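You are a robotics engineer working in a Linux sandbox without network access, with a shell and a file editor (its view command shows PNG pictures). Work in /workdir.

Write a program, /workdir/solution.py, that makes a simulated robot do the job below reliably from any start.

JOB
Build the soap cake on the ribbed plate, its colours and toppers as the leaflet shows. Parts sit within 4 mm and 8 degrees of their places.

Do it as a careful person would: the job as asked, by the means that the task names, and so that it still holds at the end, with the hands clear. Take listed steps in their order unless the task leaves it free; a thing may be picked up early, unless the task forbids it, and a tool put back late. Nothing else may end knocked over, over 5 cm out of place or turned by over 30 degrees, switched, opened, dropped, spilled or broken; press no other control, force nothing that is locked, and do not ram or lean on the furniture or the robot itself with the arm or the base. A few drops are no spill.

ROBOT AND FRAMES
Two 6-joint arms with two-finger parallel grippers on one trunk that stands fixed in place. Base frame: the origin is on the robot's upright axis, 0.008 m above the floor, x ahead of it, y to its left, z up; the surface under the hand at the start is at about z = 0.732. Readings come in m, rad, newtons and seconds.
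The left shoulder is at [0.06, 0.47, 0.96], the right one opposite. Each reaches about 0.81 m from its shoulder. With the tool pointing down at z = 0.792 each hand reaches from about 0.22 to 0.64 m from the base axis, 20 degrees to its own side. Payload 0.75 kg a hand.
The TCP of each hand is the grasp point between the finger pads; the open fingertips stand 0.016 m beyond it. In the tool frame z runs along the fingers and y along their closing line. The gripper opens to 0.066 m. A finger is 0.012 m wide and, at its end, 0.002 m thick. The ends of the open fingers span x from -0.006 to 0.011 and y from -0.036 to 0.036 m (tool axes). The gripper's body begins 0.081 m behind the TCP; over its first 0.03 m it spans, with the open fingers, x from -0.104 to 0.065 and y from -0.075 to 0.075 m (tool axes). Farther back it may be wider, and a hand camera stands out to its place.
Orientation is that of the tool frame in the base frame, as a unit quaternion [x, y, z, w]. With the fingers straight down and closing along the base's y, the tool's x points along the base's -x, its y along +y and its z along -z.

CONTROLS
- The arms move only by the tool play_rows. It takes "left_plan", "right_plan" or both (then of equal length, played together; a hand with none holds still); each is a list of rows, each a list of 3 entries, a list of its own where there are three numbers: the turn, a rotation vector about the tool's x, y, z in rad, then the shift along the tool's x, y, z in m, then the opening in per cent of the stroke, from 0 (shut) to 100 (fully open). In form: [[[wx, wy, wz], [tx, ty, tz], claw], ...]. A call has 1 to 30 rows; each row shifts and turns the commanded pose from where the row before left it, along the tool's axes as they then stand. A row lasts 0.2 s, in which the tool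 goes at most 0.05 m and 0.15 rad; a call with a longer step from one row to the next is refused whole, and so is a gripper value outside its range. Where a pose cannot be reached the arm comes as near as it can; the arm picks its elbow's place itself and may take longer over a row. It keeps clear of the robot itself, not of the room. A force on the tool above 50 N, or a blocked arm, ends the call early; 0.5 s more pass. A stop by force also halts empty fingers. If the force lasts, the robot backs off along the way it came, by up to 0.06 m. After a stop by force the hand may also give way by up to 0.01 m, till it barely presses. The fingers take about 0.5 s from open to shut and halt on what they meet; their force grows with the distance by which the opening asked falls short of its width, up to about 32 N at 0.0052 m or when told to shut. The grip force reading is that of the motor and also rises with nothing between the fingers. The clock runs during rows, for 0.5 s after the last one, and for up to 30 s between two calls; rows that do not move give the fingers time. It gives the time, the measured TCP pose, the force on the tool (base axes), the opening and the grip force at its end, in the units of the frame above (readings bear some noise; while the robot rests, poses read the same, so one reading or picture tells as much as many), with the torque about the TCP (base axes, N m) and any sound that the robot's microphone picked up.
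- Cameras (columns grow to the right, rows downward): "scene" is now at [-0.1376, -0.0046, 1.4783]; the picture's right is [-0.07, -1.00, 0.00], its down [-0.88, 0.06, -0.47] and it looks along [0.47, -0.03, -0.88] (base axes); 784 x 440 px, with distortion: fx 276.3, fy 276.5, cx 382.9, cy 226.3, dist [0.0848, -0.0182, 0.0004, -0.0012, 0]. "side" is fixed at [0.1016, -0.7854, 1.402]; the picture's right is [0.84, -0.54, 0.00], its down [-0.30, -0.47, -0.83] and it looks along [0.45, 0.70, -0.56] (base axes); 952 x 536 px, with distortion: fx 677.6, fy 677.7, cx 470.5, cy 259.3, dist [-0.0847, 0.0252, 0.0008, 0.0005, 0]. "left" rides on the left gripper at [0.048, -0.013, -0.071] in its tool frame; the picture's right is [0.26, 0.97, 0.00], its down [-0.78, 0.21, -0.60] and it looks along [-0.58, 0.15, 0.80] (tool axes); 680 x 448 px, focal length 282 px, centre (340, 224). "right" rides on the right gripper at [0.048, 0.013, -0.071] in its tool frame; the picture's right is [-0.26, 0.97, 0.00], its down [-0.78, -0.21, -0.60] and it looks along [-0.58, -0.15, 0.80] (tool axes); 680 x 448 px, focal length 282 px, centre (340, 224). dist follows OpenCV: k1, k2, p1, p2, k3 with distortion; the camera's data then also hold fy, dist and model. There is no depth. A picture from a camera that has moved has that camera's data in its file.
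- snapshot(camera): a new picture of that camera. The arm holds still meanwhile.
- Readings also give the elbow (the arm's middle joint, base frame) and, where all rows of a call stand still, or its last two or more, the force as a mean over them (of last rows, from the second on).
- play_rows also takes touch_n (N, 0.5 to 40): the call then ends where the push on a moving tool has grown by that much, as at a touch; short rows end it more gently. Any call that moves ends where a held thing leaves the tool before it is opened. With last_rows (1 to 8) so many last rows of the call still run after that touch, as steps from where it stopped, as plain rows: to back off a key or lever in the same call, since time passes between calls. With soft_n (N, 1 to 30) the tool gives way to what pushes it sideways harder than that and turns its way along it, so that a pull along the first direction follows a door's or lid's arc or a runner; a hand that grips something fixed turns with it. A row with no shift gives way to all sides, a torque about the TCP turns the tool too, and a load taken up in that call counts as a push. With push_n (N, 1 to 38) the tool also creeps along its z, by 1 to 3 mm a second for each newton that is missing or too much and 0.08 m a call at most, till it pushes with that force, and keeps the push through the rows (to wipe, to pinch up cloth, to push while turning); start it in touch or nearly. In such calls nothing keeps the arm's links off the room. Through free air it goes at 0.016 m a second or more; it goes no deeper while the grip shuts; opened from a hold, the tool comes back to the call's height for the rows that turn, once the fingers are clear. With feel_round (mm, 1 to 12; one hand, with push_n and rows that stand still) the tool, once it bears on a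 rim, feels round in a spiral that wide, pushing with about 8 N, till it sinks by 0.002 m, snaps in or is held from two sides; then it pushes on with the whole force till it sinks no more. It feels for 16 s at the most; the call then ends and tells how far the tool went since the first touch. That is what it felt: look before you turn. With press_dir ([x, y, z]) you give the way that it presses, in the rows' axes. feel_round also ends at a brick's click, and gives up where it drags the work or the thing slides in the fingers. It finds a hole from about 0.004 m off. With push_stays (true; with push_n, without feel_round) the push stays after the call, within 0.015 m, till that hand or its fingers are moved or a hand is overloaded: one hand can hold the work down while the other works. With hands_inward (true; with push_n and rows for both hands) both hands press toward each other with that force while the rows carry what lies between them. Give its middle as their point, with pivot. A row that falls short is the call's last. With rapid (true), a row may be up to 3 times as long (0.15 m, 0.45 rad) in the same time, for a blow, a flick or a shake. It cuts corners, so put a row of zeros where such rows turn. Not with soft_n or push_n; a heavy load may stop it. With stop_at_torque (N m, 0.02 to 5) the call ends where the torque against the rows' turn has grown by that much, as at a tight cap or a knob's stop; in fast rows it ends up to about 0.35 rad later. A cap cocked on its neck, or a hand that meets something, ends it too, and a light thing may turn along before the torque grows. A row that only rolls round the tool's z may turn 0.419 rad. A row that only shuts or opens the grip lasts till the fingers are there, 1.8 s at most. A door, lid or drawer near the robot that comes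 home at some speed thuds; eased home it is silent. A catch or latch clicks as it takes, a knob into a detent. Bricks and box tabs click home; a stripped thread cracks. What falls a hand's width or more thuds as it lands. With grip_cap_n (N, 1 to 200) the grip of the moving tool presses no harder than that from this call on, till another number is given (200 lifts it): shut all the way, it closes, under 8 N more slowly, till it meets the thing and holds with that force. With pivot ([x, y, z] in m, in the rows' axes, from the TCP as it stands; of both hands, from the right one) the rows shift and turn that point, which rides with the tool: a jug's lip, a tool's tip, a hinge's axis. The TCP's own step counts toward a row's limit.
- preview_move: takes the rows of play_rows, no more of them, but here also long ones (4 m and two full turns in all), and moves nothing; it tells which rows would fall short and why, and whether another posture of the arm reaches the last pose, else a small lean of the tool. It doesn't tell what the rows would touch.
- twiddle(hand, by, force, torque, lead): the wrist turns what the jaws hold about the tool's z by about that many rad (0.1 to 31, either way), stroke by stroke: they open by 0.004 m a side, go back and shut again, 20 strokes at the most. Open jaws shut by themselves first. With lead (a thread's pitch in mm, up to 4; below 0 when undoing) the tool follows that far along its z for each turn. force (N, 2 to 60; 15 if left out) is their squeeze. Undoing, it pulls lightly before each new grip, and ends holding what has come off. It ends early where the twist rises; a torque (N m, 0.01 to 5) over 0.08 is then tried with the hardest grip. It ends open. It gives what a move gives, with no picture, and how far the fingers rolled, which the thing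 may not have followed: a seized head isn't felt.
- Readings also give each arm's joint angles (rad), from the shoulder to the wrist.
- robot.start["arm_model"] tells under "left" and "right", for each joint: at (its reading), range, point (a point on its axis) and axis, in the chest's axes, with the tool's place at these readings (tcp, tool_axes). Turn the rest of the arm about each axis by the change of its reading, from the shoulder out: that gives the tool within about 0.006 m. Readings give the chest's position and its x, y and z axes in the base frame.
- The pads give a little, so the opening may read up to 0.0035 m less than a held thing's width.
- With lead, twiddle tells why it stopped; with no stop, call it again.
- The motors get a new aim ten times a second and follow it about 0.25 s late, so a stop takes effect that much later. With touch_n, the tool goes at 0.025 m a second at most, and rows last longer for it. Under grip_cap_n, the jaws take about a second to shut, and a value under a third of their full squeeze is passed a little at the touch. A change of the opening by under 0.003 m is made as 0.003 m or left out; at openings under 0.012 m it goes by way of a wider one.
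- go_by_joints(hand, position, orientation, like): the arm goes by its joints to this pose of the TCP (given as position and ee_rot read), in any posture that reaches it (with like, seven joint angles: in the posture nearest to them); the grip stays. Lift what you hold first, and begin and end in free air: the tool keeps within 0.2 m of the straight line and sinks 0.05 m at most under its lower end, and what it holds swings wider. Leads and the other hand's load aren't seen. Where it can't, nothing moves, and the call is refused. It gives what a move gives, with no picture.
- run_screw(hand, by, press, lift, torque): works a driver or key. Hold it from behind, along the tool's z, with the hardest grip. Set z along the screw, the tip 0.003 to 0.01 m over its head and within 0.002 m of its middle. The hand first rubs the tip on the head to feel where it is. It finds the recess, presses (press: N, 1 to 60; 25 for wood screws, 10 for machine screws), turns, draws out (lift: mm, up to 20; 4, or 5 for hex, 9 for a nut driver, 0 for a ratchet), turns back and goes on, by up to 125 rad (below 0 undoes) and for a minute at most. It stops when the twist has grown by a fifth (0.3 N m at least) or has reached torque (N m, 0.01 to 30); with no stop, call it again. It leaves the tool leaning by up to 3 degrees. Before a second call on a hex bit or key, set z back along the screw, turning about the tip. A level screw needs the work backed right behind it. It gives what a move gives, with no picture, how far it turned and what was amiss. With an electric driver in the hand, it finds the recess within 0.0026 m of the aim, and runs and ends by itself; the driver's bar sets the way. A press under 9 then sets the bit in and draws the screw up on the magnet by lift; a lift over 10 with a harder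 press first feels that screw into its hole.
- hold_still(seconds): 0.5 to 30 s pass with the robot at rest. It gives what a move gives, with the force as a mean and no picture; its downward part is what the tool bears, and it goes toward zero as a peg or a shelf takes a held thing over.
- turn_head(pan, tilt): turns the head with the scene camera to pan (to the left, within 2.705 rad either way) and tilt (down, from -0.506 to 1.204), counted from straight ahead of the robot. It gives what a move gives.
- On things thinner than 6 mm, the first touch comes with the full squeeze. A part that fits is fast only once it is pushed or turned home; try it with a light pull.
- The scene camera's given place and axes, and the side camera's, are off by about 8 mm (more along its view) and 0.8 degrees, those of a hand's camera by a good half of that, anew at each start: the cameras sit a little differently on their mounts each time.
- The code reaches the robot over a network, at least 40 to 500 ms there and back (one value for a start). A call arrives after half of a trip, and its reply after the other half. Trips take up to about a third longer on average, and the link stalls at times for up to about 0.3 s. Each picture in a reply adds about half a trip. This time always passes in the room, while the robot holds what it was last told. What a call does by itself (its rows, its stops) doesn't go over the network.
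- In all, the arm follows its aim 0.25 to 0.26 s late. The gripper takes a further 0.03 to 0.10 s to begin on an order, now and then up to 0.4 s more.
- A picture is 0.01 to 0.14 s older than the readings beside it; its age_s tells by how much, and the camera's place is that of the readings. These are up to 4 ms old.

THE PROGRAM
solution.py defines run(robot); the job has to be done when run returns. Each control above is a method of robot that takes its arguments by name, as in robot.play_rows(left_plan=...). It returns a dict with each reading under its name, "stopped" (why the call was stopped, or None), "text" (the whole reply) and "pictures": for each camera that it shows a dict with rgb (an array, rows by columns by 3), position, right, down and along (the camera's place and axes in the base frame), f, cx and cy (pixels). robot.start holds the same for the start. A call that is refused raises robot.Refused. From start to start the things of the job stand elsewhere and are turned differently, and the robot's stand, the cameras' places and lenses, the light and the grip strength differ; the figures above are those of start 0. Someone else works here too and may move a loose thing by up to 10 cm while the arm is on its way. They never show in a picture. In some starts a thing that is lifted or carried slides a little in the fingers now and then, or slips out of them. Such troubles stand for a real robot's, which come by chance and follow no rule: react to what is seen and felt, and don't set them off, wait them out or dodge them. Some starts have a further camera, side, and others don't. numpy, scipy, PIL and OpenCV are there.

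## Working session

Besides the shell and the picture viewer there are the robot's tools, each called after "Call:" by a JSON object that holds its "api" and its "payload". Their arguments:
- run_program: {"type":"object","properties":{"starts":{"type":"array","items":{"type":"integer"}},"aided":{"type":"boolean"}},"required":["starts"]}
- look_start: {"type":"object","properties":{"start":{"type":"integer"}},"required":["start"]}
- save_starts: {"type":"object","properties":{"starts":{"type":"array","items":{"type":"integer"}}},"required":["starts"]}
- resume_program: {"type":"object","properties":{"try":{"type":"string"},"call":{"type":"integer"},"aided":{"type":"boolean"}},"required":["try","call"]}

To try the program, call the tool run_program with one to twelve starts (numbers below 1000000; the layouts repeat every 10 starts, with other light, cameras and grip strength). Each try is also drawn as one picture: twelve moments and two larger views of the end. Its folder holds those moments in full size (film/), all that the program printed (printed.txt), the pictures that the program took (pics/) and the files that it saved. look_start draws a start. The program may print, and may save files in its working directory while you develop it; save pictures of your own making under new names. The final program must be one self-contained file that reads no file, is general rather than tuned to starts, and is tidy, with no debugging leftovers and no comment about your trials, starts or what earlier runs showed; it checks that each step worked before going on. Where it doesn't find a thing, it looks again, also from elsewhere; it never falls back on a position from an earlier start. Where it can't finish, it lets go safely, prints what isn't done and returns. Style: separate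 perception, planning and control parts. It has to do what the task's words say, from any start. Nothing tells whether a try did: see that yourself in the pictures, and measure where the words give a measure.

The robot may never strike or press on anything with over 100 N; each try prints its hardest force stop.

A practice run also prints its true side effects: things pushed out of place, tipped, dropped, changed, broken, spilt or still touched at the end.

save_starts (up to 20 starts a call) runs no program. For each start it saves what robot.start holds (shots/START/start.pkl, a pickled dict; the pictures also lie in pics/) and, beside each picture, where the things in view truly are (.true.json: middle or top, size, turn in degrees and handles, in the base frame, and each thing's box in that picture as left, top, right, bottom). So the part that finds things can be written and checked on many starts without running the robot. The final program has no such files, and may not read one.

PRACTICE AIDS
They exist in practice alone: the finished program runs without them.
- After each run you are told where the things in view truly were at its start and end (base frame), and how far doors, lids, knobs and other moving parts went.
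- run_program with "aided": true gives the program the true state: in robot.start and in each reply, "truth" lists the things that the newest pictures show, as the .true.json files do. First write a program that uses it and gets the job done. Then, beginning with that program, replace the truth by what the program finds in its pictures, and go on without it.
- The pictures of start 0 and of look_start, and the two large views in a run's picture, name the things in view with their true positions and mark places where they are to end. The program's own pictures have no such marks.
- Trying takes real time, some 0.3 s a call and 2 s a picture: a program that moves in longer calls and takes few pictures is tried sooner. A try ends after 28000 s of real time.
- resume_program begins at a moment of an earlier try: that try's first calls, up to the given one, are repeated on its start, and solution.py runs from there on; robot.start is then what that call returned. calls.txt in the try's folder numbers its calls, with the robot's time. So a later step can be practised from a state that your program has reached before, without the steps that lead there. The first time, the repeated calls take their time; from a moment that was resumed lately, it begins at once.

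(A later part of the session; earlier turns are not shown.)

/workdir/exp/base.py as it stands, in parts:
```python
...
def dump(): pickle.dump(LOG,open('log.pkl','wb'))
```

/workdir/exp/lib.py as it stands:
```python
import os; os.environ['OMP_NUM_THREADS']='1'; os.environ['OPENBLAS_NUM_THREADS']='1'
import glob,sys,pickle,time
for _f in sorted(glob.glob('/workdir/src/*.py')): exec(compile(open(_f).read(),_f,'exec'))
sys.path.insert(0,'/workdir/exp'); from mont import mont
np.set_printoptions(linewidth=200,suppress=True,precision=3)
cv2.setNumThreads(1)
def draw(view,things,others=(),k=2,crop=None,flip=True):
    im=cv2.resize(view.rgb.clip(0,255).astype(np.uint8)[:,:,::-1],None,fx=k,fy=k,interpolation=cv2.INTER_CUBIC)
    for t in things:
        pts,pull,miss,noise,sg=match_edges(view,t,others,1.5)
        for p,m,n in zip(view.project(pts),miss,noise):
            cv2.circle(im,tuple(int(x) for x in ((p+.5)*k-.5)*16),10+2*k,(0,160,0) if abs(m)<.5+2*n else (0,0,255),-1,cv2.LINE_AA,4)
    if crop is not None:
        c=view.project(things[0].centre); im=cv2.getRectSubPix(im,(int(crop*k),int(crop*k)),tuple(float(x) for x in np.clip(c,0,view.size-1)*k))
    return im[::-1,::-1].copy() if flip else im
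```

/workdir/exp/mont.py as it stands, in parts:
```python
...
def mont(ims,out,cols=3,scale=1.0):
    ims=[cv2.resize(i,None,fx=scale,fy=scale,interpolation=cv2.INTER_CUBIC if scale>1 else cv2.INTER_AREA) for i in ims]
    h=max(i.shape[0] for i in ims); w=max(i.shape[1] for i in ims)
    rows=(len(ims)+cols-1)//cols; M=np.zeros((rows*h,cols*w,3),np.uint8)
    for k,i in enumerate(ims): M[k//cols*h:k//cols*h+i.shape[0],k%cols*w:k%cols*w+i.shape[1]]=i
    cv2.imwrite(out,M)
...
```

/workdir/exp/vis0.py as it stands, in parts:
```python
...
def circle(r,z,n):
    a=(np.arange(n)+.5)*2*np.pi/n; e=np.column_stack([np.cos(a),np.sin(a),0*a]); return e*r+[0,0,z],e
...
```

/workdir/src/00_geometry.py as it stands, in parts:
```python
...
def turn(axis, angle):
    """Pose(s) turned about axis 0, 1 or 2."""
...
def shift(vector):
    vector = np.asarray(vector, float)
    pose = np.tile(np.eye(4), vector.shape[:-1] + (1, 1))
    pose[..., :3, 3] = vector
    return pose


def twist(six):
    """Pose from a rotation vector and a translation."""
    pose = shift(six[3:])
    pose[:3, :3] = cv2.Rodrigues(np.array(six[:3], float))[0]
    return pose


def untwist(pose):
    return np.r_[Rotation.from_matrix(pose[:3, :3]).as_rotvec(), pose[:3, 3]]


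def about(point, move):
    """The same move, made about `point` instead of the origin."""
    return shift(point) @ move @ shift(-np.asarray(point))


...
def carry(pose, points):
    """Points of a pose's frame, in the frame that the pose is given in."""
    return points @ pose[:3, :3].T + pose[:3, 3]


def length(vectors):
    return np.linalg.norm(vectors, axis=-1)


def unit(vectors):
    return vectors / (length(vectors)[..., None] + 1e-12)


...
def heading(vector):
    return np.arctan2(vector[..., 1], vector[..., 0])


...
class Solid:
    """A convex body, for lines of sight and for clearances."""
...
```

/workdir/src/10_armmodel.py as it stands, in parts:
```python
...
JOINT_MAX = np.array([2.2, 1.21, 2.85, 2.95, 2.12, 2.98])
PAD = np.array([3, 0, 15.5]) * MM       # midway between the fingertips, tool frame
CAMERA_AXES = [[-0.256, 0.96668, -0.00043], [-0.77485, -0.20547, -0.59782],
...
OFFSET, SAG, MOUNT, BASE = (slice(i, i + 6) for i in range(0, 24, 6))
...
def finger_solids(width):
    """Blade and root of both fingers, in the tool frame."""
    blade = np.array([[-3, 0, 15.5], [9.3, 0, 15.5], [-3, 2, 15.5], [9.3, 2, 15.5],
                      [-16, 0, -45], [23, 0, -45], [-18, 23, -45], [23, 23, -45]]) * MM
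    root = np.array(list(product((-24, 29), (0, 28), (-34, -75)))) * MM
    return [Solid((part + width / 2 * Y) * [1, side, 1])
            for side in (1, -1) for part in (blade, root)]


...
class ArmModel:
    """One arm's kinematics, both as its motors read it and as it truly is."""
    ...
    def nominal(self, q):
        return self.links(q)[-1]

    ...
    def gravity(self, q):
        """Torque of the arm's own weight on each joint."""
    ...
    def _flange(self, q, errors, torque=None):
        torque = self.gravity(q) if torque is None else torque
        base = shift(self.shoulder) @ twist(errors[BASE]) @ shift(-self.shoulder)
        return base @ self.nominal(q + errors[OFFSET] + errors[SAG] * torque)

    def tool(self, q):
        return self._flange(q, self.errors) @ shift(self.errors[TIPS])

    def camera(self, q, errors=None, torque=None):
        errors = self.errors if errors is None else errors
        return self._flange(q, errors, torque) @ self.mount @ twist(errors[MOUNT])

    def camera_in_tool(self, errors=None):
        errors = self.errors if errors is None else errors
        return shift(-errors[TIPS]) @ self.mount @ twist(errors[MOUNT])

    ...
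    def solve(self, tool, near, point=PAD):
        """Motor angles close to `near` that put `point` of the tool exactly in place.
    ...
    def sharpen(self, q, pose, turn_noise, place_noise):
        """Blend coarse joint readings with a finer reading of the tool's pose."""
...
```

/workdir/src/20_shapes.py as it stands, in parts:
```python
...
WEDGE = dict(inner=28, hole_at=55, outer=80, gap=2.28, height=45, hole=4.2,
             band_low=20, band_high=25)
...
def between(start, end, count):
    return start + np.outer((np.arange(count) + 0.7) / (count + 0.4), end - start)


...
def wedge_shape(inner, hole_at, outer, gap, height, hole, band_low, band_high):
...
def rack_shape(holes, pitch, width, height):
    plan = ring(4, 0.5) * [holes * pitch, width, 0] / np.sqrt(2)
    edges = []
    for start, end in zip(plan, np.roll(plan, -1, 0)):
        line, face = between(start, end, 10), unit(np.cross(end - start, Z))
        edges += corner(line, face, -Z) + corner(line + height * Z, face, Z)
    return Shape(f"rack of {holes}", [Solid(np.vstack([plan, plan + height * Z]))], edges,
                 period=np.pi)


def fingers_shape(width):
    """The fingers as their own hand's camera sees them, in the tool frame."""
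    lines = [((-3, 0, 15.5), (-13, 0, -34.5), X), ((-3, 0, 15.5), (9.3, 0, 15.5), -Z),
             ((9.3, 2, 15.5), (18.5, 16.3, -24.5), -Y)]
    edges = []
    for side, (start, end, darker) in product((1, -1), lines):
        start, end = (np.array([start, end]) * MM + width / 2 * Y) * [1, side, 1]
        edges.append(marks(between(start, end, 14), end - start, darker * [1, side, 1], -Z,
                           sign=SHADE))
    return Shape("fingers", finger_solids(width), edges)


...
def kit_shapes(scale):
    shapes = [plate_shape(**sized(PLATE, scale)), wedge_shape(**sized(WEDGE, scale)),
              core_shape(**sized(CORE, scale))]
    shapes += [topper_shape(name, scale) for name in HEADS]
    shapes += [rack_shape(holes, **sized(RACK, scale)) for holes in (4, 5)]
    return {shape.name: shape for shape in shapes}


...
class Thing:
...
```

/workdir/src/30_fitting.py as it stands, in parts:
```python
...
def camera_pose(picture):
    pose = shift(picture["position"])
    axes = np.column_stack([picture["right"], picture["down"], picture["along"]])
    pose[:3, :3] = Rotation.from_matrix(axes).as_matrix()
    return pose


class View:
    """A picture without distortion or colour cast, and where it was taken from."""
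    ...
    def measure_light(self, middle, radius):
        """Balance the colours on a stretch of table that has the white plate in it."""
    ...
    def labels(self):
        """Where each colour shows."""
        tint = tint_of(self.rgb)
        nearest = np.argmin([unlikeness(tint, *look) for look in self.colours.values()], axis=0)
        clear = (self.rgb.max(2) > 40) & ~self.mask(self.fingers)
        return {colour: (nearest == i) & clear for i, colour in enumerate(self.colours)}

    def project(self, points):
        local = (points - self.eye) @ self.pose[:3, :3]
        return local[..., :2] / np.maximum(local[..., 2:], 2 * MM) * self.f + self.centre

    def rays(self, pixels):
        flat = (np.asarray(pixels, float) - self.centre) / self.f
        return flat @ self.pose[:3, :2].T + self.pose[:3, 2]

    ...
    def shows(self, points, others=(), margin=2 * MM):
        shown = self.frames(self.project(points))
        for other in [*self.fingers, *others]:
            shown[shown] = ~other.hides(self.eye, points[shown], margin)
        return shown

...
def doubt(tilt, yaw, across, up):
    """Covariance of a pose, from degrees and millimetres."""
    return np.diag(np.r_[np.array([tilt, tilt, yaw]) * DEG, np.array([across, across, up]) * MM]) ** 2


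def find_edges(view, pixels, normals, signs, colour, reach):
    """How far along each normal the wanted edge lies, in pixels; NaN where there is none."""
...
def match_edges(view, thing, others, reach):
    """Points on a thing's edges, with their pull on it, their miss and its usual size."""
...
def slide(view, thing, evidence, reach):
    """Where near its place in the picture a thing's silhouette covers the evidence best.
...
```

View /workdir/view/a.png

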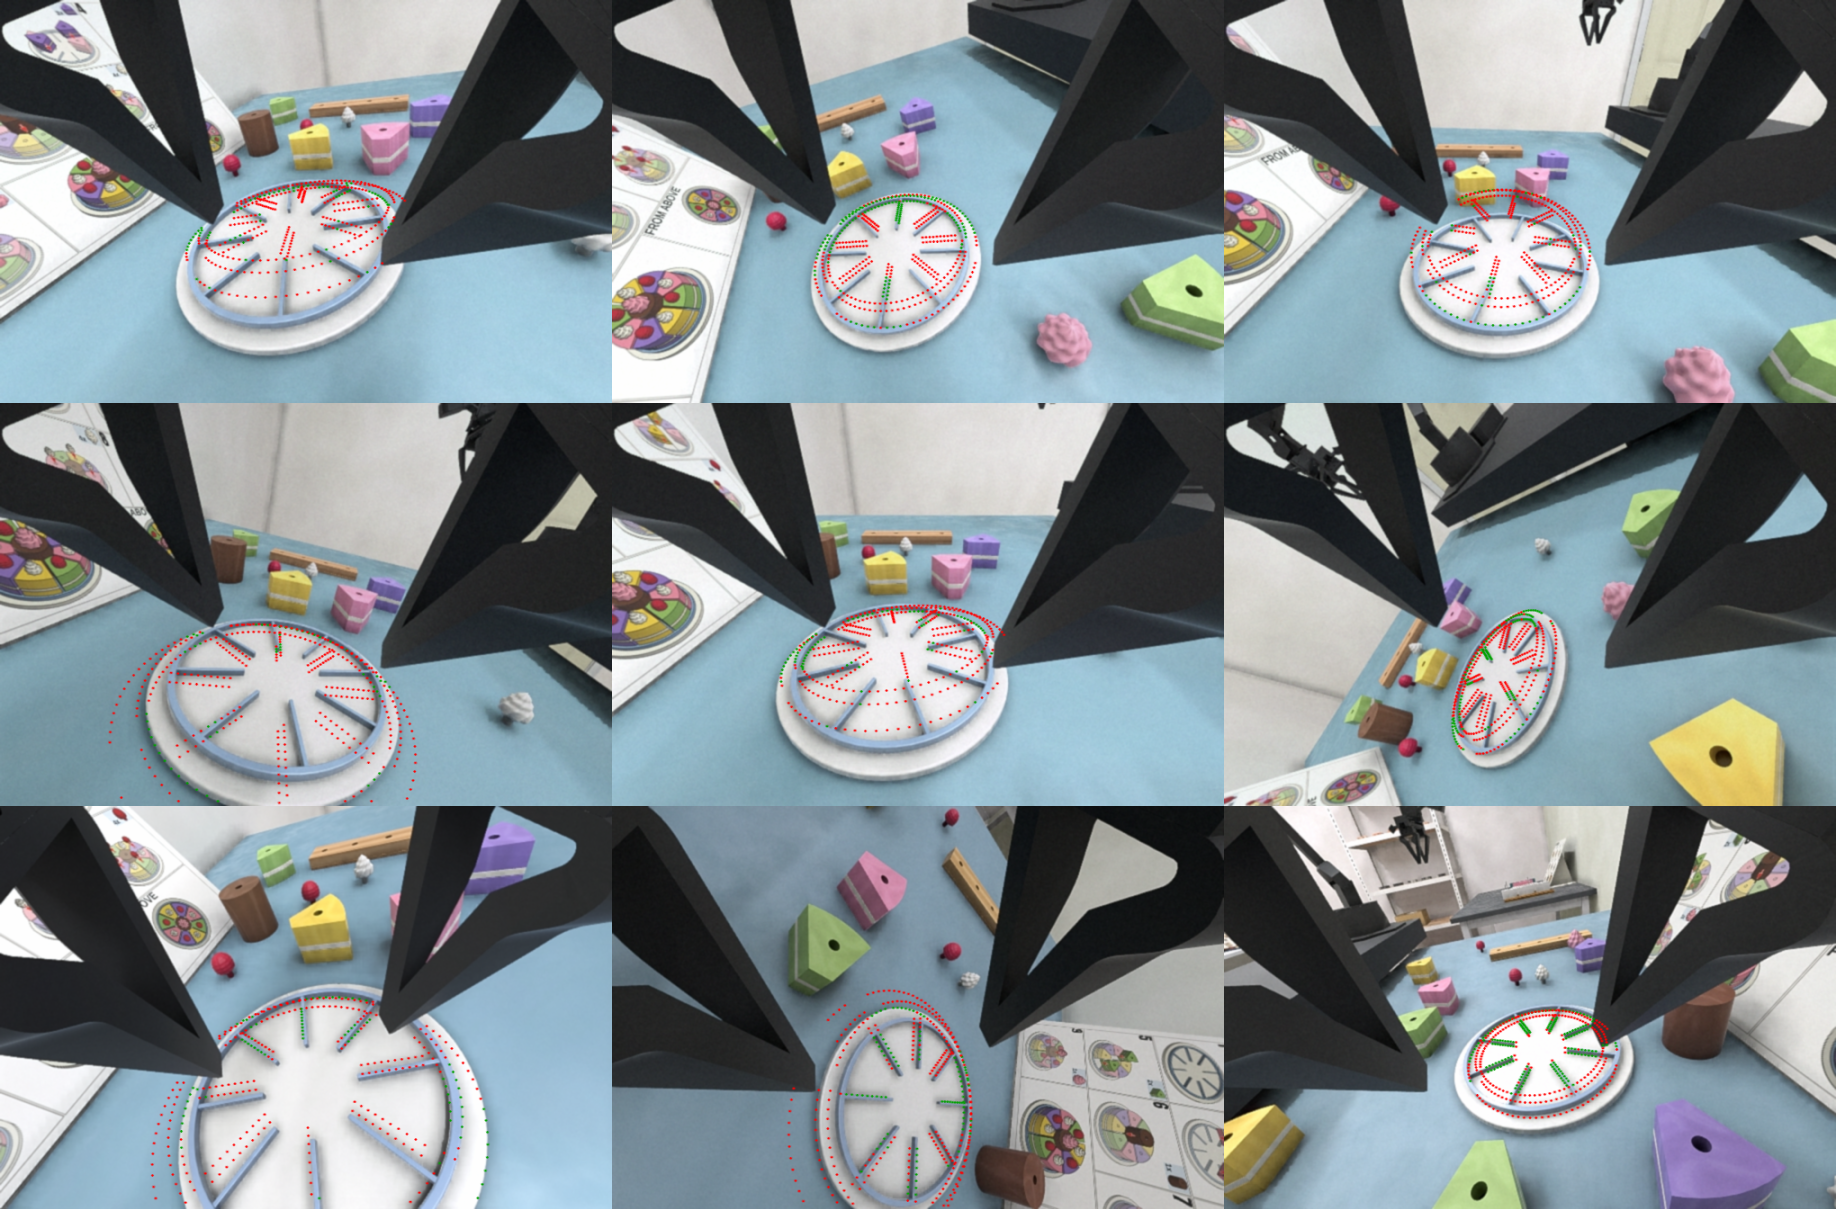

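```bash
cd /workdir && cat > src/35_calibration.py <<'E'
# =============================================================================
# Perception: where the hands truly are
# =============================================================================

@dataclass
class Sighting:
    """The plate, or the hand's own fingers, as a hand camera saw it in one posture."""
    model: ArmModel
    q: np.ndarray
    view: View
    thing: Thing
    doubt: np.ndarray

    def __post_init__(self):
        self.in_camera = inv(self.view.pose) @ self.thing.pose
        self.weight = np.linalg.cholesky(inv(self.doubt)).T
        self.torque = self.model.gravity(self.q)


def plate_evidence(view, plate):
    rib = int(6 * MM * view.f / length(plate.centre - view.eye)) + 1
    white = cv2.morphologyEx(view.labels["white"].astype(np.float32), cv2.MORPH_CLOSE, None,
                             iterations=rib)
    return white - (1 - white) * view.labels["table"]


def sight_plate(model, q, view, plate):
    """Find the plate in a picture whose camera may be turned by some degrees."""
    evidence, tries = plate_evidence(view, plate), []
    for farther in (0, -0.07, 0.07):
        thing = Thing(plate.shape, "white", shift((plate.centre - view.eye) * farther) @ plate.pose)
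        for reach in (55, 15):
            ray = view.rays(slide(view, thing, evidence, reach)[0])
            swing = np.r_[np.cross(unit(thing.centre - view.eye), unit(ray)), 0, 0, 0]
            thing.pose = about(view.eye, twist(swing)) @ thing.pose
        fit([view], [thing], [], doubt(3, 8, 10, 10), 12)
        tries.append((fit([view], [thing], [], doubt(8, 8, 30, 30), 5), thing))
    result, thing = max(tries, key=lambda pair: pair[0].count)
    if result.support > 0.6 and result.count > 150:
        return Sighting(model, q, view, thing, result.doubt + doubt(0.1, 0.1, 0.4, 0.4))
    return None


def sight_fingers(model, q, view):
    shape = view.fingers.pop().shape
    view.pose = model.camera(q)
    thing = Thing(shape, "white", model.tool(q))
    result = fit([view], [thing], [], doubt(0.4, 0.8, 2, 2), 10)
    if result.good:
        return Sighting(model, q, view, thing, result.doubt + doubt(0.2, 0.2, 0.15, 0.3))
    return None


def calibrate(models, sightings, plate_pose):
    """Set the arms' errors; give the plate's pose, the kit's scale and each sighting's misfit."""
    first_guess = np.r_[plate_pose[:3, 3], heading(plate_pose[:, 0]), 1]

    def unpack(x):
        *place, yaw, scale = first_guess + x[:5] * [0.05, 0.05, 0.03, 0.3, 0.08]
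        errors = dict(zip(models, x[5:].reshape(len(models), -1) * ERROR_SPREAD))
        return shift(place) @ turn(2, yaw), scale, errors

    def misfits(x):
        plate, scale, errors = unpack(x)
        seen, wanted = [], []
        for sighting in sightings:
            model, relative = sighting.model, sighting.in_camera.copy()
            if sighting.thing.shape.name == "plate":
                relative[:3, 3] *= scale
                seen.append(model.camera(sighting.q, errors[model], sighting.torque) @ relative)
                wanted.append(plate)
            else:
                seen.append(sighting.thing.pose @ model.camera_in_tool(errors[model]) @ relative)
                wanted.append(sighting.thing.pose)
        seen, wanted = np.array(seen), np.array(wanted)
        turns = Rotation.from_matrix((seen @ inv(wanted))[:, :3, :3]).as_rotvec()
        misses = np.hstack([turns, (seen - wanted)[:, :3, 3]])
        return np.array([sighting.weight @ miss for sighting, miss in zip(sightings, misses)])

    x, trust = np.zeros(5 + len(models) * len(ERROR_SPREAD)), 1
    for _ in range(3):
        x = least_squares(lambda x: np.r_[(misfits(x) * trust).ravel(), x], x, method="lm",
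                          ftol=1e-3).x
        trust = 1 / np.hypot(1, length(misfits(x))[:, None] / 5)
    plate, scale, errors = unpack(x)
    for model in models:
        model.errors = errors[model]
    return plate, scale, length(misfits(x))


E
cat > exp/f2.py <<'E'
exec(open('/workdir/exp/lib.py').read())
st=pickle.load(open('shots/0/start.pkl','rb'))
def mkview(m,l,light=None):
    q=m.sharpen(l['q']*m.signs,camera_pose(l['pic'])@inv(m.mount),3e-4,1e-4)
    return q,View(l['pic'],m.camera(q),light,fingers=Thing(fingers_shape(l['w']),'white',m.tool(q)))
if __name__=='__main__':
  ims=[]; CAL={}
  for s in (0,3,7):
    L=pickle.load(open(f'runs/007_start{s}/log.pkl','rb')); T=[l for l in L if l['tag']=='scene'][0]['truth'][0]
    K=kit_shapes(1.0); P0=shift(np.r_[T['centre'][:2],T['foot_top_z'][0]])@turn(2,T['yaw']*DEG); plate=Thing(K['plate'],'white',P0)
    M={side:ArmModel(side,st) for side in('left','right')}; S=[]; t0=time.time(); light={}
    for l in L:
        if l['tag']!='pic plate': continue
        m=M[l['side']]; q,v=mkview(m,l); v.measure_light(P0[:3,3],.2); S.append(sight_plate(m,q,v,plate)); light.setdefault(m.side,[]).append(v.light)
    print(s,sum(x is None for x in S),time.time()-t0); S=[x for x in S if x]; t0=time.time(); light={k:np.median(v,0) for k,v in light.items()}
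    P,sc,mis=calibrate(list(M.values()),S,P0); print(P[:3,3],P0[:3,3],sc,T['size'][0]/.196,mis.round(1),time.time()-t0)
    F=[]
    for l in L:
        if l['tag']!='pic finger': continue
        m=M[l['side']]; q,v=mkview(m,l,light[m.side]); f=sight_fingers(m,q,v)
        if f: F.append(f); print(m.side,l['w'],untwist(inv(m.tool(q))@f.thing.pose)*np.r_[[57.3]*3,[1000]*3])
        if f and s==0 and m.side=='left': ims.append(draw(v,[f.thing],k=2)[100:700,200:1200])
    for m in M.values(): print((m.errors/ERROR_SPREAD).round(1))
    CAL[s]=dict(P=P,scale=sc,errors={k:m.errors for k,m in M.items()},light=light)
  pickle.dump(CAL,open('exp/cal.pkl','wb'))
  mont(ims[:4],'view/a.png',2,1)
E
python3 exp/f2.py
```

```text
0 0 7.632906913757324
[ 0.509 -0.064  0.732] [ 0.512 -0.065  0.732] 0.9495178142005921 0.9540816326530612 [1.  0.8 0.4 0.5 0.7 1.  1.2 0.5 0.7 0.7 0.6 1.  1.2 1.  0.9 0.9 1.4 1.  1.2 1.6 1.  1.4 0.7 0.6 0.6 0.5 0.5 0.4 1.  0.7 0.9 0.7 1.1 2.2 1.4 1.  0.6 0.6 0.5 0.5 1.2 1.  0.7 1.1] 2.0815415382385254
left 0.066 [ 0.47  -0.152  0.282 -0.699 -0.742 -0.363]
left 0.04 [-0.296 -0.348  0.01  -0.787 -1.027 -0.087]
left 0.02 [ 0.97  -1.167 -1.468 -0.796  0.603  3.51 ]
left 0.066 [ 0.272 -0.13   0.167 -0.743 -0.829 -0.288]
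right 0.066 [ 0.04   0.004 -0.664 -1.174  0.104  0.086]
right 0.04 [ 0.201 -0.097 -0.683 -1.166  0.142  0.219]
right 0.02 [ 0.306 -0.348 -0.368 -0.651  0.477 -1.058]
right 0.066 [ 0.052  0.029 -0.655 -1.167  0.111  0.075]
[ 0.4  0.   0.1 -0.3  0.5  0.6  0.  -0.   0.1 -0.3 -0.3 -0.   1.1 -0.1  0.1 -0.8 -0.3 -0.2 -0.1 -0.2  0.1  0.2  0.  -0.   0.   0.   0. ]
[ 0.3  0.3 -0.1 -0.2  0.   0.7  0.  -0.   0.2 -0.2 -0.1  0.   0.1  0.6  0.6 -0.2 -0.  -0.3 -0.  -0.6  0.1 -0.2 -0.1  0.   0.   0.   0. ]
3 0 8.187129974365234
[ 0.49  -0.096  0.741] [ 0.49  -0.091  0.741] 1.0015088241411536 1.0051020408163265 [0.9 1.3 0.3 0.7 1.1 0.9 0.6 1.3 0.9 0.9 0.9 1.  1.6 0.8 2.1 0.9 0.9 0.3 1.1 1.3 1.2 1.1 1.4 0.5 0.6 0.9 0.6 1.2 1.4 0.8 2.  1.9 0.6 1.2 1.4 1.4 0.5 0.8 0.7 1.1 1.1 0.9 0.8 0.9] 2.3672938346862793
left 0.066 [-0.113  0.09   0.333 -0.928 -1.15  -0.124]
left 0.04 [-0.154 -0.238  0.43  -0.882 -1.155 -0.16 ]
left 0.02 [ 1.728 -1.248 -1.951  0.659 -0.409 -0.547]
left 0.0657 [-0.009  0.01   0.404 -0.931 -1.102 -0.153]
right 0.066 [ 0.011  0.294  0.05  -1.104  0.052  0.353]
right 0.04 [ 0.134  0.079  0.087 -1.081  0.1    0.349]
right 0.02 [ 0.037 -0.112 -0.105 -1.131  0.055  0.592]
right 0.0657 [ 0.004  0.312  0.071 -1.116  0.049  0.364]
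[-0.5 -0.1 -0.3  0.2 -0.4  0.6  0.  -0.   0.  -0.  -0.1 -0.  -0.   0.3  0.2  0.7 -0.3  1.   0.   0.8 -0.2  0.  -0.3  0.   0.   0.   0. ]
[ 0.7 -0.  -0.1 -1.5  0.3  0.7  0.  -0.  -0.1 -0.1 -0.1 -0.1  0.6 -0.2  0.1 -1.2  0.9  0.4 -0.3  0.4  0.2 -0.   0.4 -0.   0.   0.   0. ]
7 0 7.881089687347412
[0.435 0.025 0.732] [0.438 0.024 0.732] 1.0713422285073728 1.0765306122448979 [1.6 1.5 1.7 1.4 2.4 1.1 1.2 0.9 1.2 1.3 1.1 1.2 3.4 1.2 1.4 1.3 0.8 1.6 1.1 1.  1.2 1.1 0.9 1.6 2.  1.8 0.7 0.7 1.1 1.8 0.7 1.2 1.9 0.8 3.7 1.1 0.9 1.2 0.9 2.1 1.4 1.3 0.9 1.1] 2.576815366744995
left 0.0659 [-0.113  0.152 -0.182 -0.569 -1.115 -0.184]
left 0.04 [-0.029 -0.162 -0.025 -0.546 -1.076 -0.155]
left 0.0198 [ 1.388 -1.453 -1.991 -0.573  0.514  3.545]
left 0.0659 [-0.025  0.165 -0.113 -0.615 -1.041 -0.084]
right 0.04 [ 0.134  0.036 -0.595 -1.059  0.213 -0.399]
right 0.0198 [-1.79   0.479  2.789 -4.151 -2.192  3.719]
[ 1.5 -0.8  0.7 -1.7  0.7 -0.6  0.   0.2 -0.4 -0.1 -0.3 -0.1  0.   1.2  0.7  0.4  0.   1.2 -0.7  1.3  0.5  0.5  0.4  0.1  0.   0.   0. ]
[ 0.3  0.1 -0.6  0.2 -0.1 -0.5  0.  -0.   0.3 -0.1 -0.3  0.1 -0.9 -0.5 -0.4 -0.1  0.3  1.   0.1  0.5  0.1 -0.5 -0.4 -0.1  0.   0.   0. ]
```

View /workdir/view/a.png

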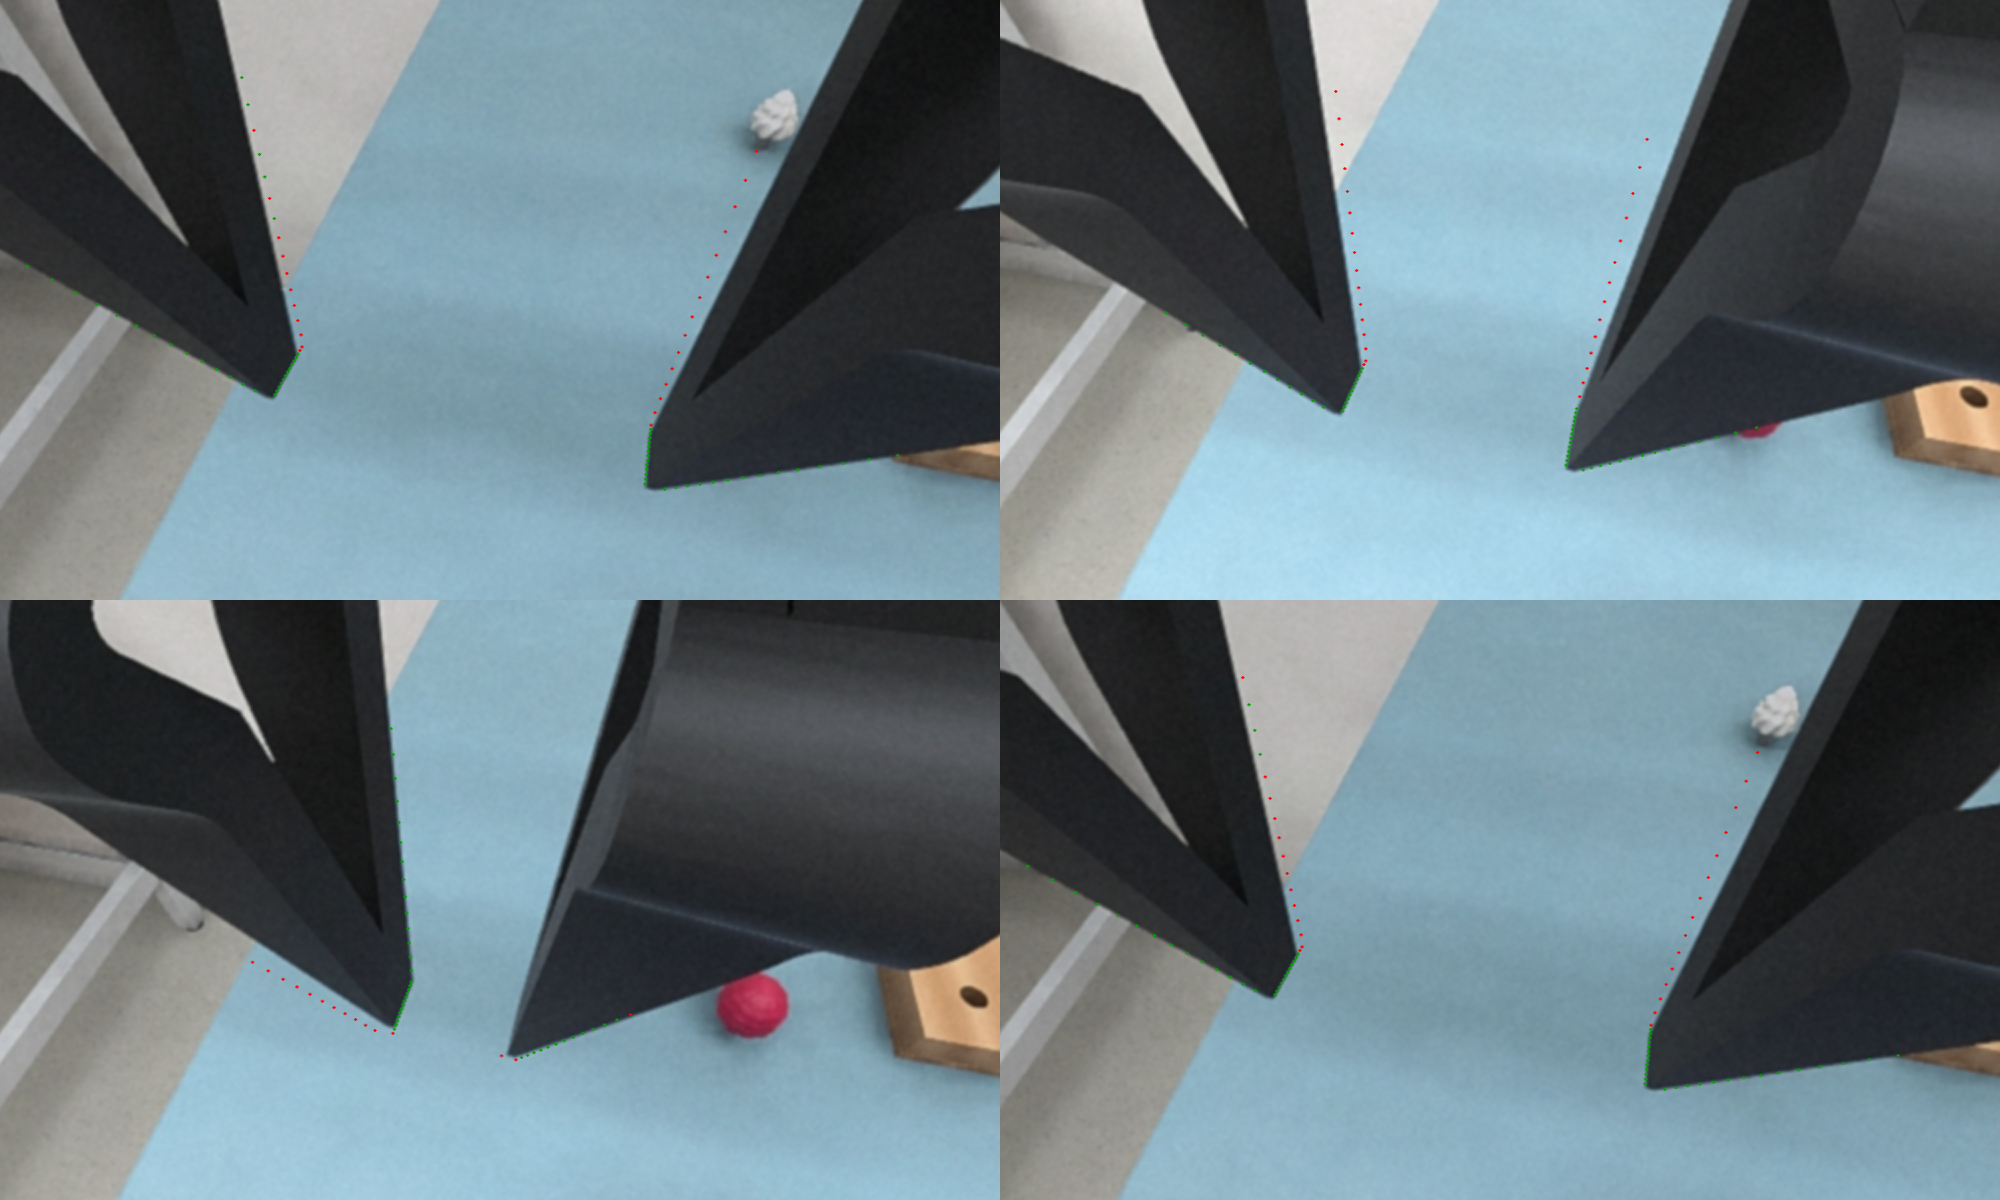

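```bash
cd /workdir && cat > exp/f3.py <<'E'
exec(open('/workdir/exp/f2.py').read().split("if __name__")[0])
CAL=pickle.load(open('exp/cal.pkl','rb')); V=[]
for s in (0,3,7):
    L=pickle.load(open(f'runs/007_start{s}/log.pkl','rb'))
    for l in L:
        if l['tag']!='pic finger': continue
        m=ArmModel(l['side'],st); m.errors=CAL[s]['errors'][l['side']]; v=View(l['pic'],m.camera_in_tool(),CAL[s]['light'][l['side']]); v.w=l['w']; v.k=(s,l['side']); V.append(v)
def lines(x,side,w):
    x0,x1,z,xf,yf,t,xb,yb,dy=x
    o=[]
    for a,b,d in [((x0,0,z),(xf,yf,-24.5),X),((x0,0,z),(x1,0,z),-Z),((x1,t,z),(xb,yb,-14.5),-Y)]:
        a,b=(np.array([a,b])*MM+(w/2+dy*MM)*Y)*[1,side,1]; o.append((between(a,b,14),b-a,d*[1,side,1]))
    return o
x=np.tile([-4,8.3,15.5,-10,0,2,15,12.7,0.],2); x00=x.copy()
for reach in(14,8,4,2,2):
    D=[]
    for v in V:
        for i,side in enumerate((1,-1)):
            for j,(p,a,d) in enumerate(lines(x[9*i:9*i+9],side,v.w)):
                if j<2 and (v.w/2-side*v.eye[1])<.004: continue
                px=v.project(p); al=v.project(p+1e-4*unit(a))-px; n=unit(al[:,::-1]*[1,-1]); n*=np.sign((n*(v.project(p+1e-4*d)-px)).sum(1))[:,None]
                mi=find_edges(v,px,n,np.full(14,SHADE),'white',np.full(14,reach)); k=np.isfinite(mi); D.append((v,i,side,j,k,(px+n*mi[:,None])[k],n[k]))
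    def f(x): return np.concatenate([((v.project(lines(x[9*i:9*i+9],side,v.w)[j][0][k])-px)*n).sum(1) for v,i,side,j,k,px,n in D]+[(x-x00)/2])
    r=least_squares(f,x,loss='soft_l1',f_scale=reach/4); x=r.x; print(x.round(2),np.median(abs(r.fun)))
E
python3 exp/f3.py
```

```text
[ -2.86   7.76  17.81 -16.32   3.41   0.84  14.51  14.4    0.36  -3.61   6.66  18.57 -17.45   3.33   2.27  14.2   14.74   1.53] 0.8090513097194151
[ -2.67   7.78  17.94 -17.59   4.11   0.65  14.47  14.71   0.3   -3.55   6.55  18.66 -19.51   4.52   2.6   13.97  15.62   1.47] 0.7796552126678774
[ -2.68   7.82  17.91 -17.48   4.13   0.59  14.48  14.73   0.3   -3.62   6.49  18.75 -19.54   4.49   2.62  13.98  15.57   1.51] 0.7609907294279625
[ -2.64   7.86  17.97 -17.41   4.1    0.43  14.5   14.65   0.35  -3.82   6.42  18.82 -19.56   4.38   2.62  14.15  15.18   1.56] 0.6536440755623314
[ -2.68   7.87  17.98 -17.4    4.11   0.39  14.5   14.65   0.35  -3.86   6.33  18.81 -19.56   4.37   2.77  14.39  14.75   1.56] 0.6497066980381896
```

```bash
cd /workdir && cat >> exp/f3.py <<'E'
ims=[]
for v in V[4:7]+V[8:11]:
    k=3; im=cv2.resize((255*(v.rgb/255)**.5).astype(np.uint8)[:,:,::-1],None,fx=k,fy=k,interpolation=cv2.INTER_CUBIC)
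    for i,side in enumerate((1,-1)):
        for p,a,d in lines(x[9*i:9*i+9],side,v.w):
            for u in v.project(p): cv2.circle(im,tuple(int(t) for t in ((u+.5)*k-.5)*16),24,(0,0,255),-1,cv2.LINE_AA,4)
    ims.append(im[::-1,::-1][300:1080,450:1600]); print(v.k,v.w,v.eye)
mont(ims,'view/a.png',3,.58)
E
python3 exp/f3.py | tail -6
```

```text
(0, 'right') 0.066 [ 0.05   0.012 -0.073]
(0, 'right') 0.04 [ 0.05   0.012 -0.073]
(0, 'right') 0.02 [ 0.05   0.012 -0.073]
(3, 'left') 0.066 [ 0.048 -0.009 -0.067]
(3, 'left') 0.04 [ 0.048 -0.009 -0.067]
(3, 'left') 0.02 [ 0.048 -0.009 -0.067]
```

View /workdir/view/a.png

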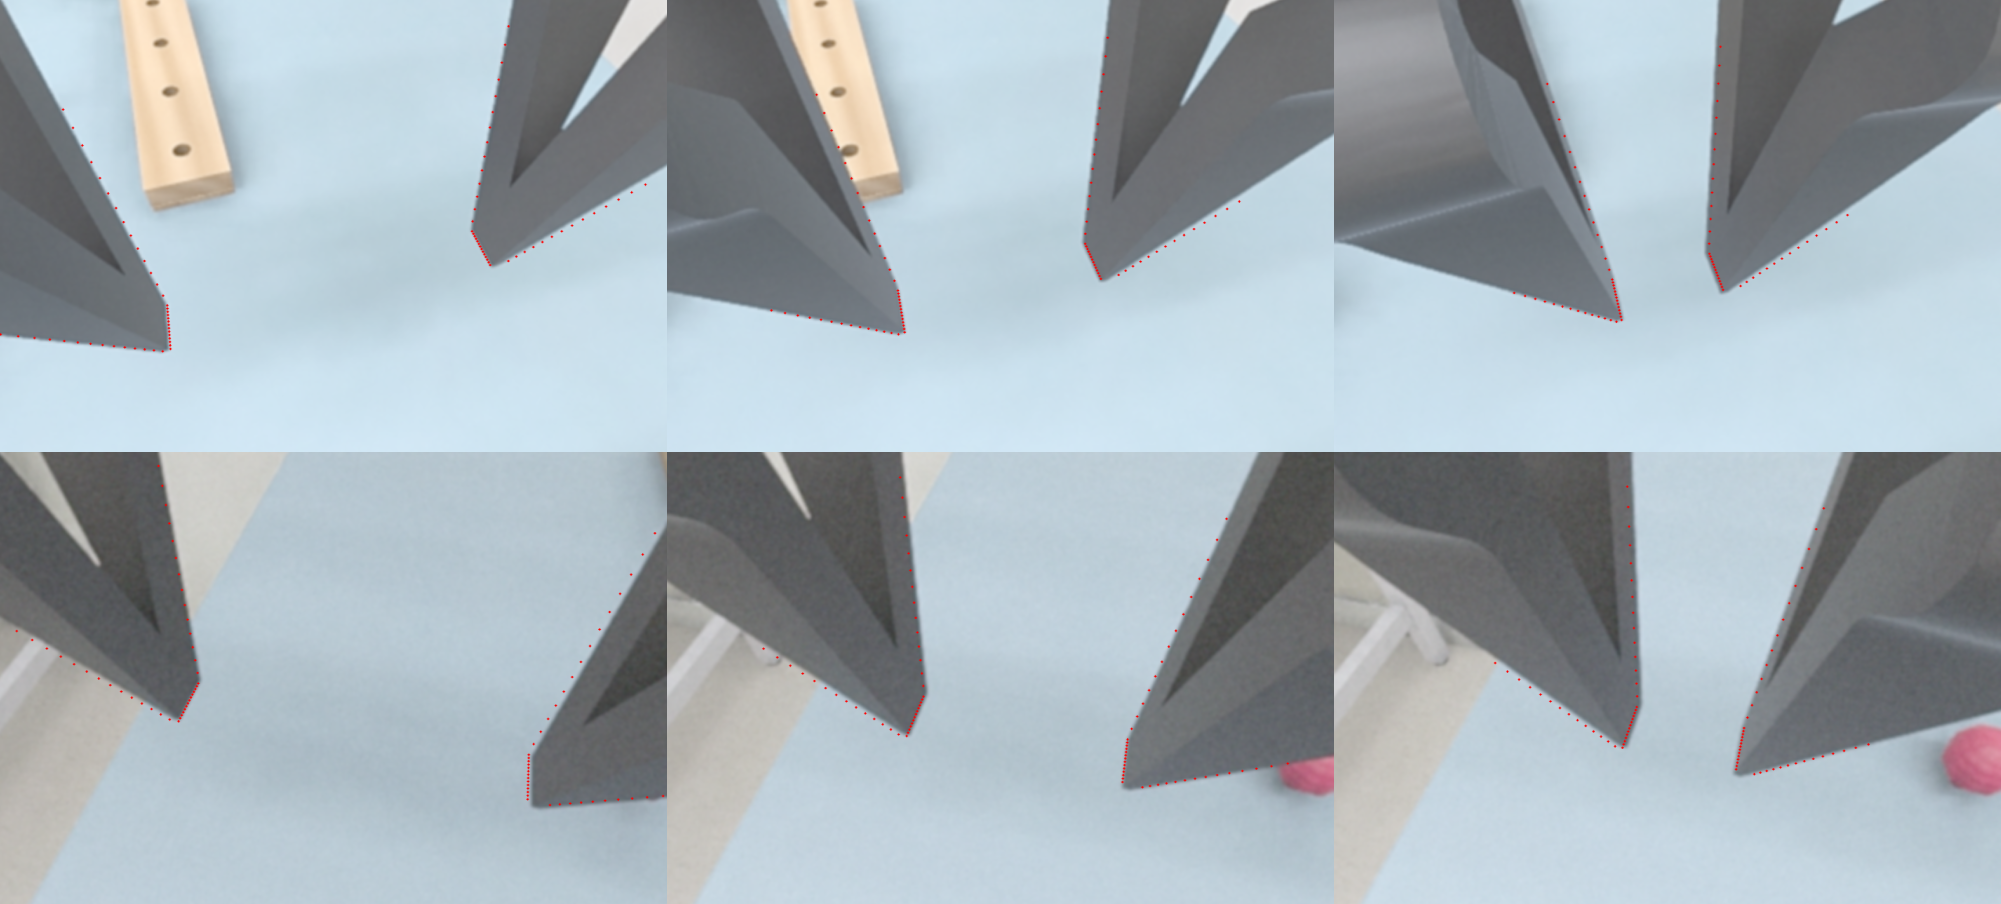

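```bash
cd /workdir && python3 - <<'E'
s=open('exp/f3.py').read().split('x=np.tile')[0]
s+='''
for hand in('left','right'):
  x=np.r_[np.tile([-4,8.3,15.5,-16,0,1.5,14.5,12.5,0.],2),np.zeros(18)]; x00=x.copy(); VV=[v for v in V if v.k[1]==hand]
  def cor(x,v): i=18+6*[0,3,7].index(v.k[0]); return twist(x[i:i+6]*np.r_[.001,.001,.004,[.00015]*3])
  for reach in(20,20,14,8,4,2,2):
    D=[]
    for v in VV:
        for i,side in enumerate((1,-1)):
            for j,(p,a,d) in enumerate(lines(x[9*i:9*i+9],side,v.w)):
                if j<2 and (v.w/2-side*v.eye[1])<.004: continue
                p=carry(cor(x,v),p)
                px=v.project(p); al=v.project(p+1e-4*unit(a))-px; n=unit(al[:,::-1]*[1,-1]); n*=np.sign((n*(v.project(p+1e-4*d)-px)).sum(1))[:,None]
                mi=find_edges(v,px,n,np.full(14,SHADE),'white',np.full(14,reach)); k=np.isfinite(mi); D.append((v,i,side,j,k,(px+n*mi[:,None])[k],n[k]))
    def f(x): return np.concatenate([((v.project(carry(cor(x,v),lines(x[9*i:9*i+9],side,v.w)[j][0][k]))-px)*n).sum(1) for v,i,side,j,k,px,n in D]+[(x-x00)/2])
    r=least_squares(f,x,loss='soft_l1',f_scale=reach/4,max_nfev=10); x=r.x
  print(hand,x[:18].reshape(2,9).round(2),x[18:].round(1),np.median(abs(r.fun)),len(r.fun))
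'''
open('exp/f3.py','w').write(s)
E
python3 exp/f3.py; python3 - <<'E'
exec(open('/workdir/exp/f2.py').read().split("if __name__")[0])
L=pickle.load(open(f'/workdir/runs/007_start3/log.pkl','rb'))
for side in('left','right'):
    m=ArmModel(side,st); print(side,np.mean([untwist(inv(m.nominal(l['q']*m.signs))@camera_pose(l['pic'])@inv(m.mount)) for l in L if l['tag'].startswith('pic') and l['side']==side],0)*1000)
E
```

```text
left [[ -1.43   8.35  15.46 -15.98   4.15   1.82  14.53  14.76  -0.97]
 [ -1.27   8.79  15.37 -15.47   3.91   1.39  14.71  14.74   0.99]] [-0.1  0.2 -1.3  0.   0.5  0.4 -0.1  0.   0.9 -0.5 -0.5 -0.1  0.1 -0.2 -1.4  2.1 -0.2 -0.2] 0.07762233919197681 932
right [[ -1.43   8.59  15.41 -15.93   4.06   1.51  14.54  14.85   0.01]
 [ -1.78   8.    15.65 -16.34   4.13   2.15  14.23  15.01  -0.08]] [ 0.2 -0.  -1.6 -0.5 -0.1  0.2  0.1  0.1  1.3  0.1 -0.2  2.  -0.2 -0.  -1.2  0.7  0.3 -3.6] 0.07956124142562966 980
left [ 0.161  0.376 -1.244 -0.379  1.271  0.272]
right [ 0.27   1.078  0.179 -0.004 -0.003  0.047]
```

```bash
cd /workdir && python3 - <<'E'
p='/workdir/src/10_armmodel.py'; s=open(p).read()
a=s.index('    blade = np.array'); b=s.index('    return [Solid((part')
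s=s[:a]+'''    blade = np.array([*product((-1.5, 8.5), (0, 1.8), [15.5]),
                      *product((-23.4, 20.6), (6.2, 28), [-45])]) * MM
    root = np.array([*product((-16, 17), (8, 28), [-25]), *product((-28, 28), (8, 40), [-40]),
                     *product((-28, 28), (8, 40), [-70])]) * MM
'''+s[b:]
s=s.replace("PAD = np.array([3, 0, 15.5]) * MM       #","PAD = np.array([3.5, 0, 15.5]) * MM     #")
s=s.replace("base = shift(self.shoulder) @ twist(errors[BASE]) @ shift(-self.shoulder)","base = about(self.shoulder, twist(errors[BASE]))")
open(p,'w').write(s)
p='/workdir/src/20_shapes.py'; s=open(p).read()
a=s.index('    lines = [((-3'); b=s.index('    edges = []\n    for side, (start')
s=s[:a]+'''    lines = [((-1.5, 0, 15.5), (-16, 4.1, -24.5), X), ((-1.5, 0, 15.5), (8.5, 0, 15.5), -Z),
             ((8.5, 1.7, 15.5), (14.5, 14.8, -14.5), -Y)]
'''+s[b:]
open(p,'w').write(s)
E
cat > exp/f4.py <<'E'
exec(open('/workdir/exp/f2.py').read().split("if __name__")[0])
CAL=pickle.load(open('exp/cal.pkl','rb'))
def load(s,tags=('plate','wedge','rose','swirl','berry'),extra=True):
    L=pickle.load(open(f'runs/007_start{s}/log.pkl','rb')); C=CAL[s]; K=kit_shapes(C['scale']); V=[]
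    sc=[l for l in L if l['tag']=='scene'][0]; plate=Thing(K['plate'],'white',C['P'])
    if s==0 and extra: L+=pickle.load(open('runs/005_start0/log.pkl','rb'))
    for l in L:
        if l['tag'][4:] not in tags+('part','leaf'): continue
        m=ArmModel(l['side'],st); m.errors=C['errors'][m.side].copy(); m.errors[25]=-.001*(m.side=='left'); l.setdefault('w',.066); q,v=mkview(m,l,C['light'][m.side]); v.tag=l['tag'][4:]
        if v.tag=='plate':
            p=Thing(K['plate'],'white',C['P']); fit([v],[p],[],doubt(.15,.15,.7,.7),4); d=C['P']@inv(p.pose); v.pose=d@v.pose; v.fingers[0].pose=d@v.fingers[0].pose
        V.append(v)
    sv=View(sc['scene'],camera_pose(sc['scene'])); sv.measure_light(C['P'][:3,3],.2)
    return V,K,plate,sc['truth'],sv
def dims(make,x,sets,prior,steps=(5,3,2,2),sig=2):
    x=np.array(x,float); x0=x.copy()
    for reach in steps:
        H=np.eye(len(x))/sig**2; g=(x0-x)/sig**2; R=[]; sh={}
        for vs,t,others,scale in sets:
            if scale not in sh: sh[scale]=[make(x+d,scale) for d in np.vstack([0*x,np.eye(len(x))*.01])]
            t.shape=sh[scale][0]; t.pose[:3,:3]=t.pose[:3,:3]; f=fit(vs,[t],others,prior,reach+2); A=[];b=[]
            for v in vs:
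                pts,pull,miss,noise,_=match_edges(v,t,others,reach); J=[]
                for s2 in sh[scale][1:]:
                    t.shape=s2; p2=match_edges(v,t,others,1)[0]
                    if len(p2)==len(pts) and len(pts): J.append(((p2-pts)*pull).sum(1)/.01)
                t.shape=sh[scale][0]
                if len(J)<len(x) or np.abs(J).max()>30: continue
                k=np.isfinite(miss); w=(1/noise/(1+(miss/(.4*reach+2*noise))**2))[k]
                A.append(np.hstack([np.cross(pts-t.centre,pull),pull,np.array(J).T])[k]*w[:,None]); b.append(miss[k]*w); R+=list(abs(miss[k]))
            if not A: continue
            A=np.vstack(A); b=np.concatenate(b); N=A.T@A; N[:6,:6]+=inv(prior); c=A.T@b; E=N[6:,:6]@inv(N[:6,:6]); H+=N[6:,6:]-E@N[:6,6:]; g+=c[6:]-E@c[:6]
        x+=np.linalg.solve(H,g); print(x.round(2),round(np.median(R),3),len(R))
    print('  +-',np.sqrt(np.diag(inv(H))).round(2)); return x
def near(V,t,d): return [v for v in V if length(t.centre-v.eye)<d and v.shows(t.corners).mean()>.6]
if __name__=='__main__':
  ims=[]
  for s in(0,3,7):
    V,K,plate,T,sv=load(s); z=plate.pose[2,3]; W=[]
    for t in T:
        if 'wedge' in t['name']:
            best=None
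            for off in (0,90,180,270):
                w=Thing(K['wedge'],t['name'].split()[0],shift(np.r_[t['centre'][:2]+plate.pose[:2,3]-T[0]['centre'][:2],z])@turn(2,(t['yaw']+off)*DEG)); vs=near(V,w,.27)
                if len(vs)<3: break
                f=fit(vs,[w],[],doubt(.1,5,5,.1),8)
                if best is None or f.support>best[0]: best=f.support,off,w,vs
            if best: print(t['name'],best[:2],len(best[3])); W.append(best[2:])
    W=[(w,vs) for w,vs in W]
    x=dims(lambda x,sc:wedge_shape(*(x*sc*MM)),list(WEDGE.values()),[(vs,w,[a for a,_ in W],CAL[s]['scale']) for w,vs in W],doubt(.1,5,5,.1))
    for w,vs in W[:5]: ims.append(draw(min(vs,key=lambda v:length(v.eye-w.centre)),[w],k=2,crop=190))
  mont(ims,'view/a.png',5,1)
E
time python3 exp/f4.py
```

```text
pink soap wedge (np.float64(0.7239199157007377), 0) 11
yellow soap wedge (np.float64(0.7198838896952104), 0) 8
green soap wedge (np.float64(0.6443514644351465), 0) 3
purple soap wedge (np.float64(0.7390965732087228), 0) 15
yellow soap wedge (np.float64(0.7830508474576271), 0) 4
green soap wedge (np.float64(0.827893175074184), 0) 4
[24.19 52.21 76.54  0.77 44.76  4.43 16.68 22.87] 0.406 4185
[24.88 53.01 77.26  1.03 44.72  4.5  16.55 22.75] 0.221 4566
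[25.29 53.43 77.66  1.18 44.69  4.51 16.54 22.72] 0.212 4573
[25.23 53.38 77.61  1.16 44.68  4.51 16.52 22.71] 0.212 4654
  +- [0.25 0.25 0.24 0.1  0.02 0.01 0.02 0.02]
green soap wedge (np.float64(0.7700617283950617), 0) 8
pink soap wedge (np.float64(0.6867469879518072), 0) 3
purple soap wedge (np.float64(0.7373134328358208), 0) 4
[24.7  52.79 77.12  0.98 44.74  4.4  16.67 22.89] 0.445 1205
[25.09 53.26 77.57  1.12 44.62  4.47 16.56 22.78] 0.215 1321
[25.33 53.52 77.82  1.21 44.55  4.47 16.52 22.73] 0.2 1314
[25.48 53.67 77.96  1.26 44.51  4.47 16.46 22.66] 0.189 1277
  +- [0.52 0.52 0.5  0.2  0.04 0.02 0.06 0.06]
pink soap wedge (np.float64(0.7487684729064039), 0) 3
green soap wedge (np.float64(0.6062992125984252), 0) 3
[27.08 55.13 79.34  1.91 44.78  4.33 16.63 23.07] 0.487 375
[26.92 55.06 79.24  1.85 44.69  4.39 16.48 22.99] 0.236 374
[26.82 54.98 79.17  1.81 44.62  4.39 16.46 22.93] 0.208 374
[26.59 54.81 79.    1.74 44.59  4.39 16.4  22.9 ] 0.2 376
  +- [0.67 0.66 0.64 0.26 0.06 0.02 0.07 0.07]
real	0m13.576s
user	0m12.998s
sys	0m0.572s
```

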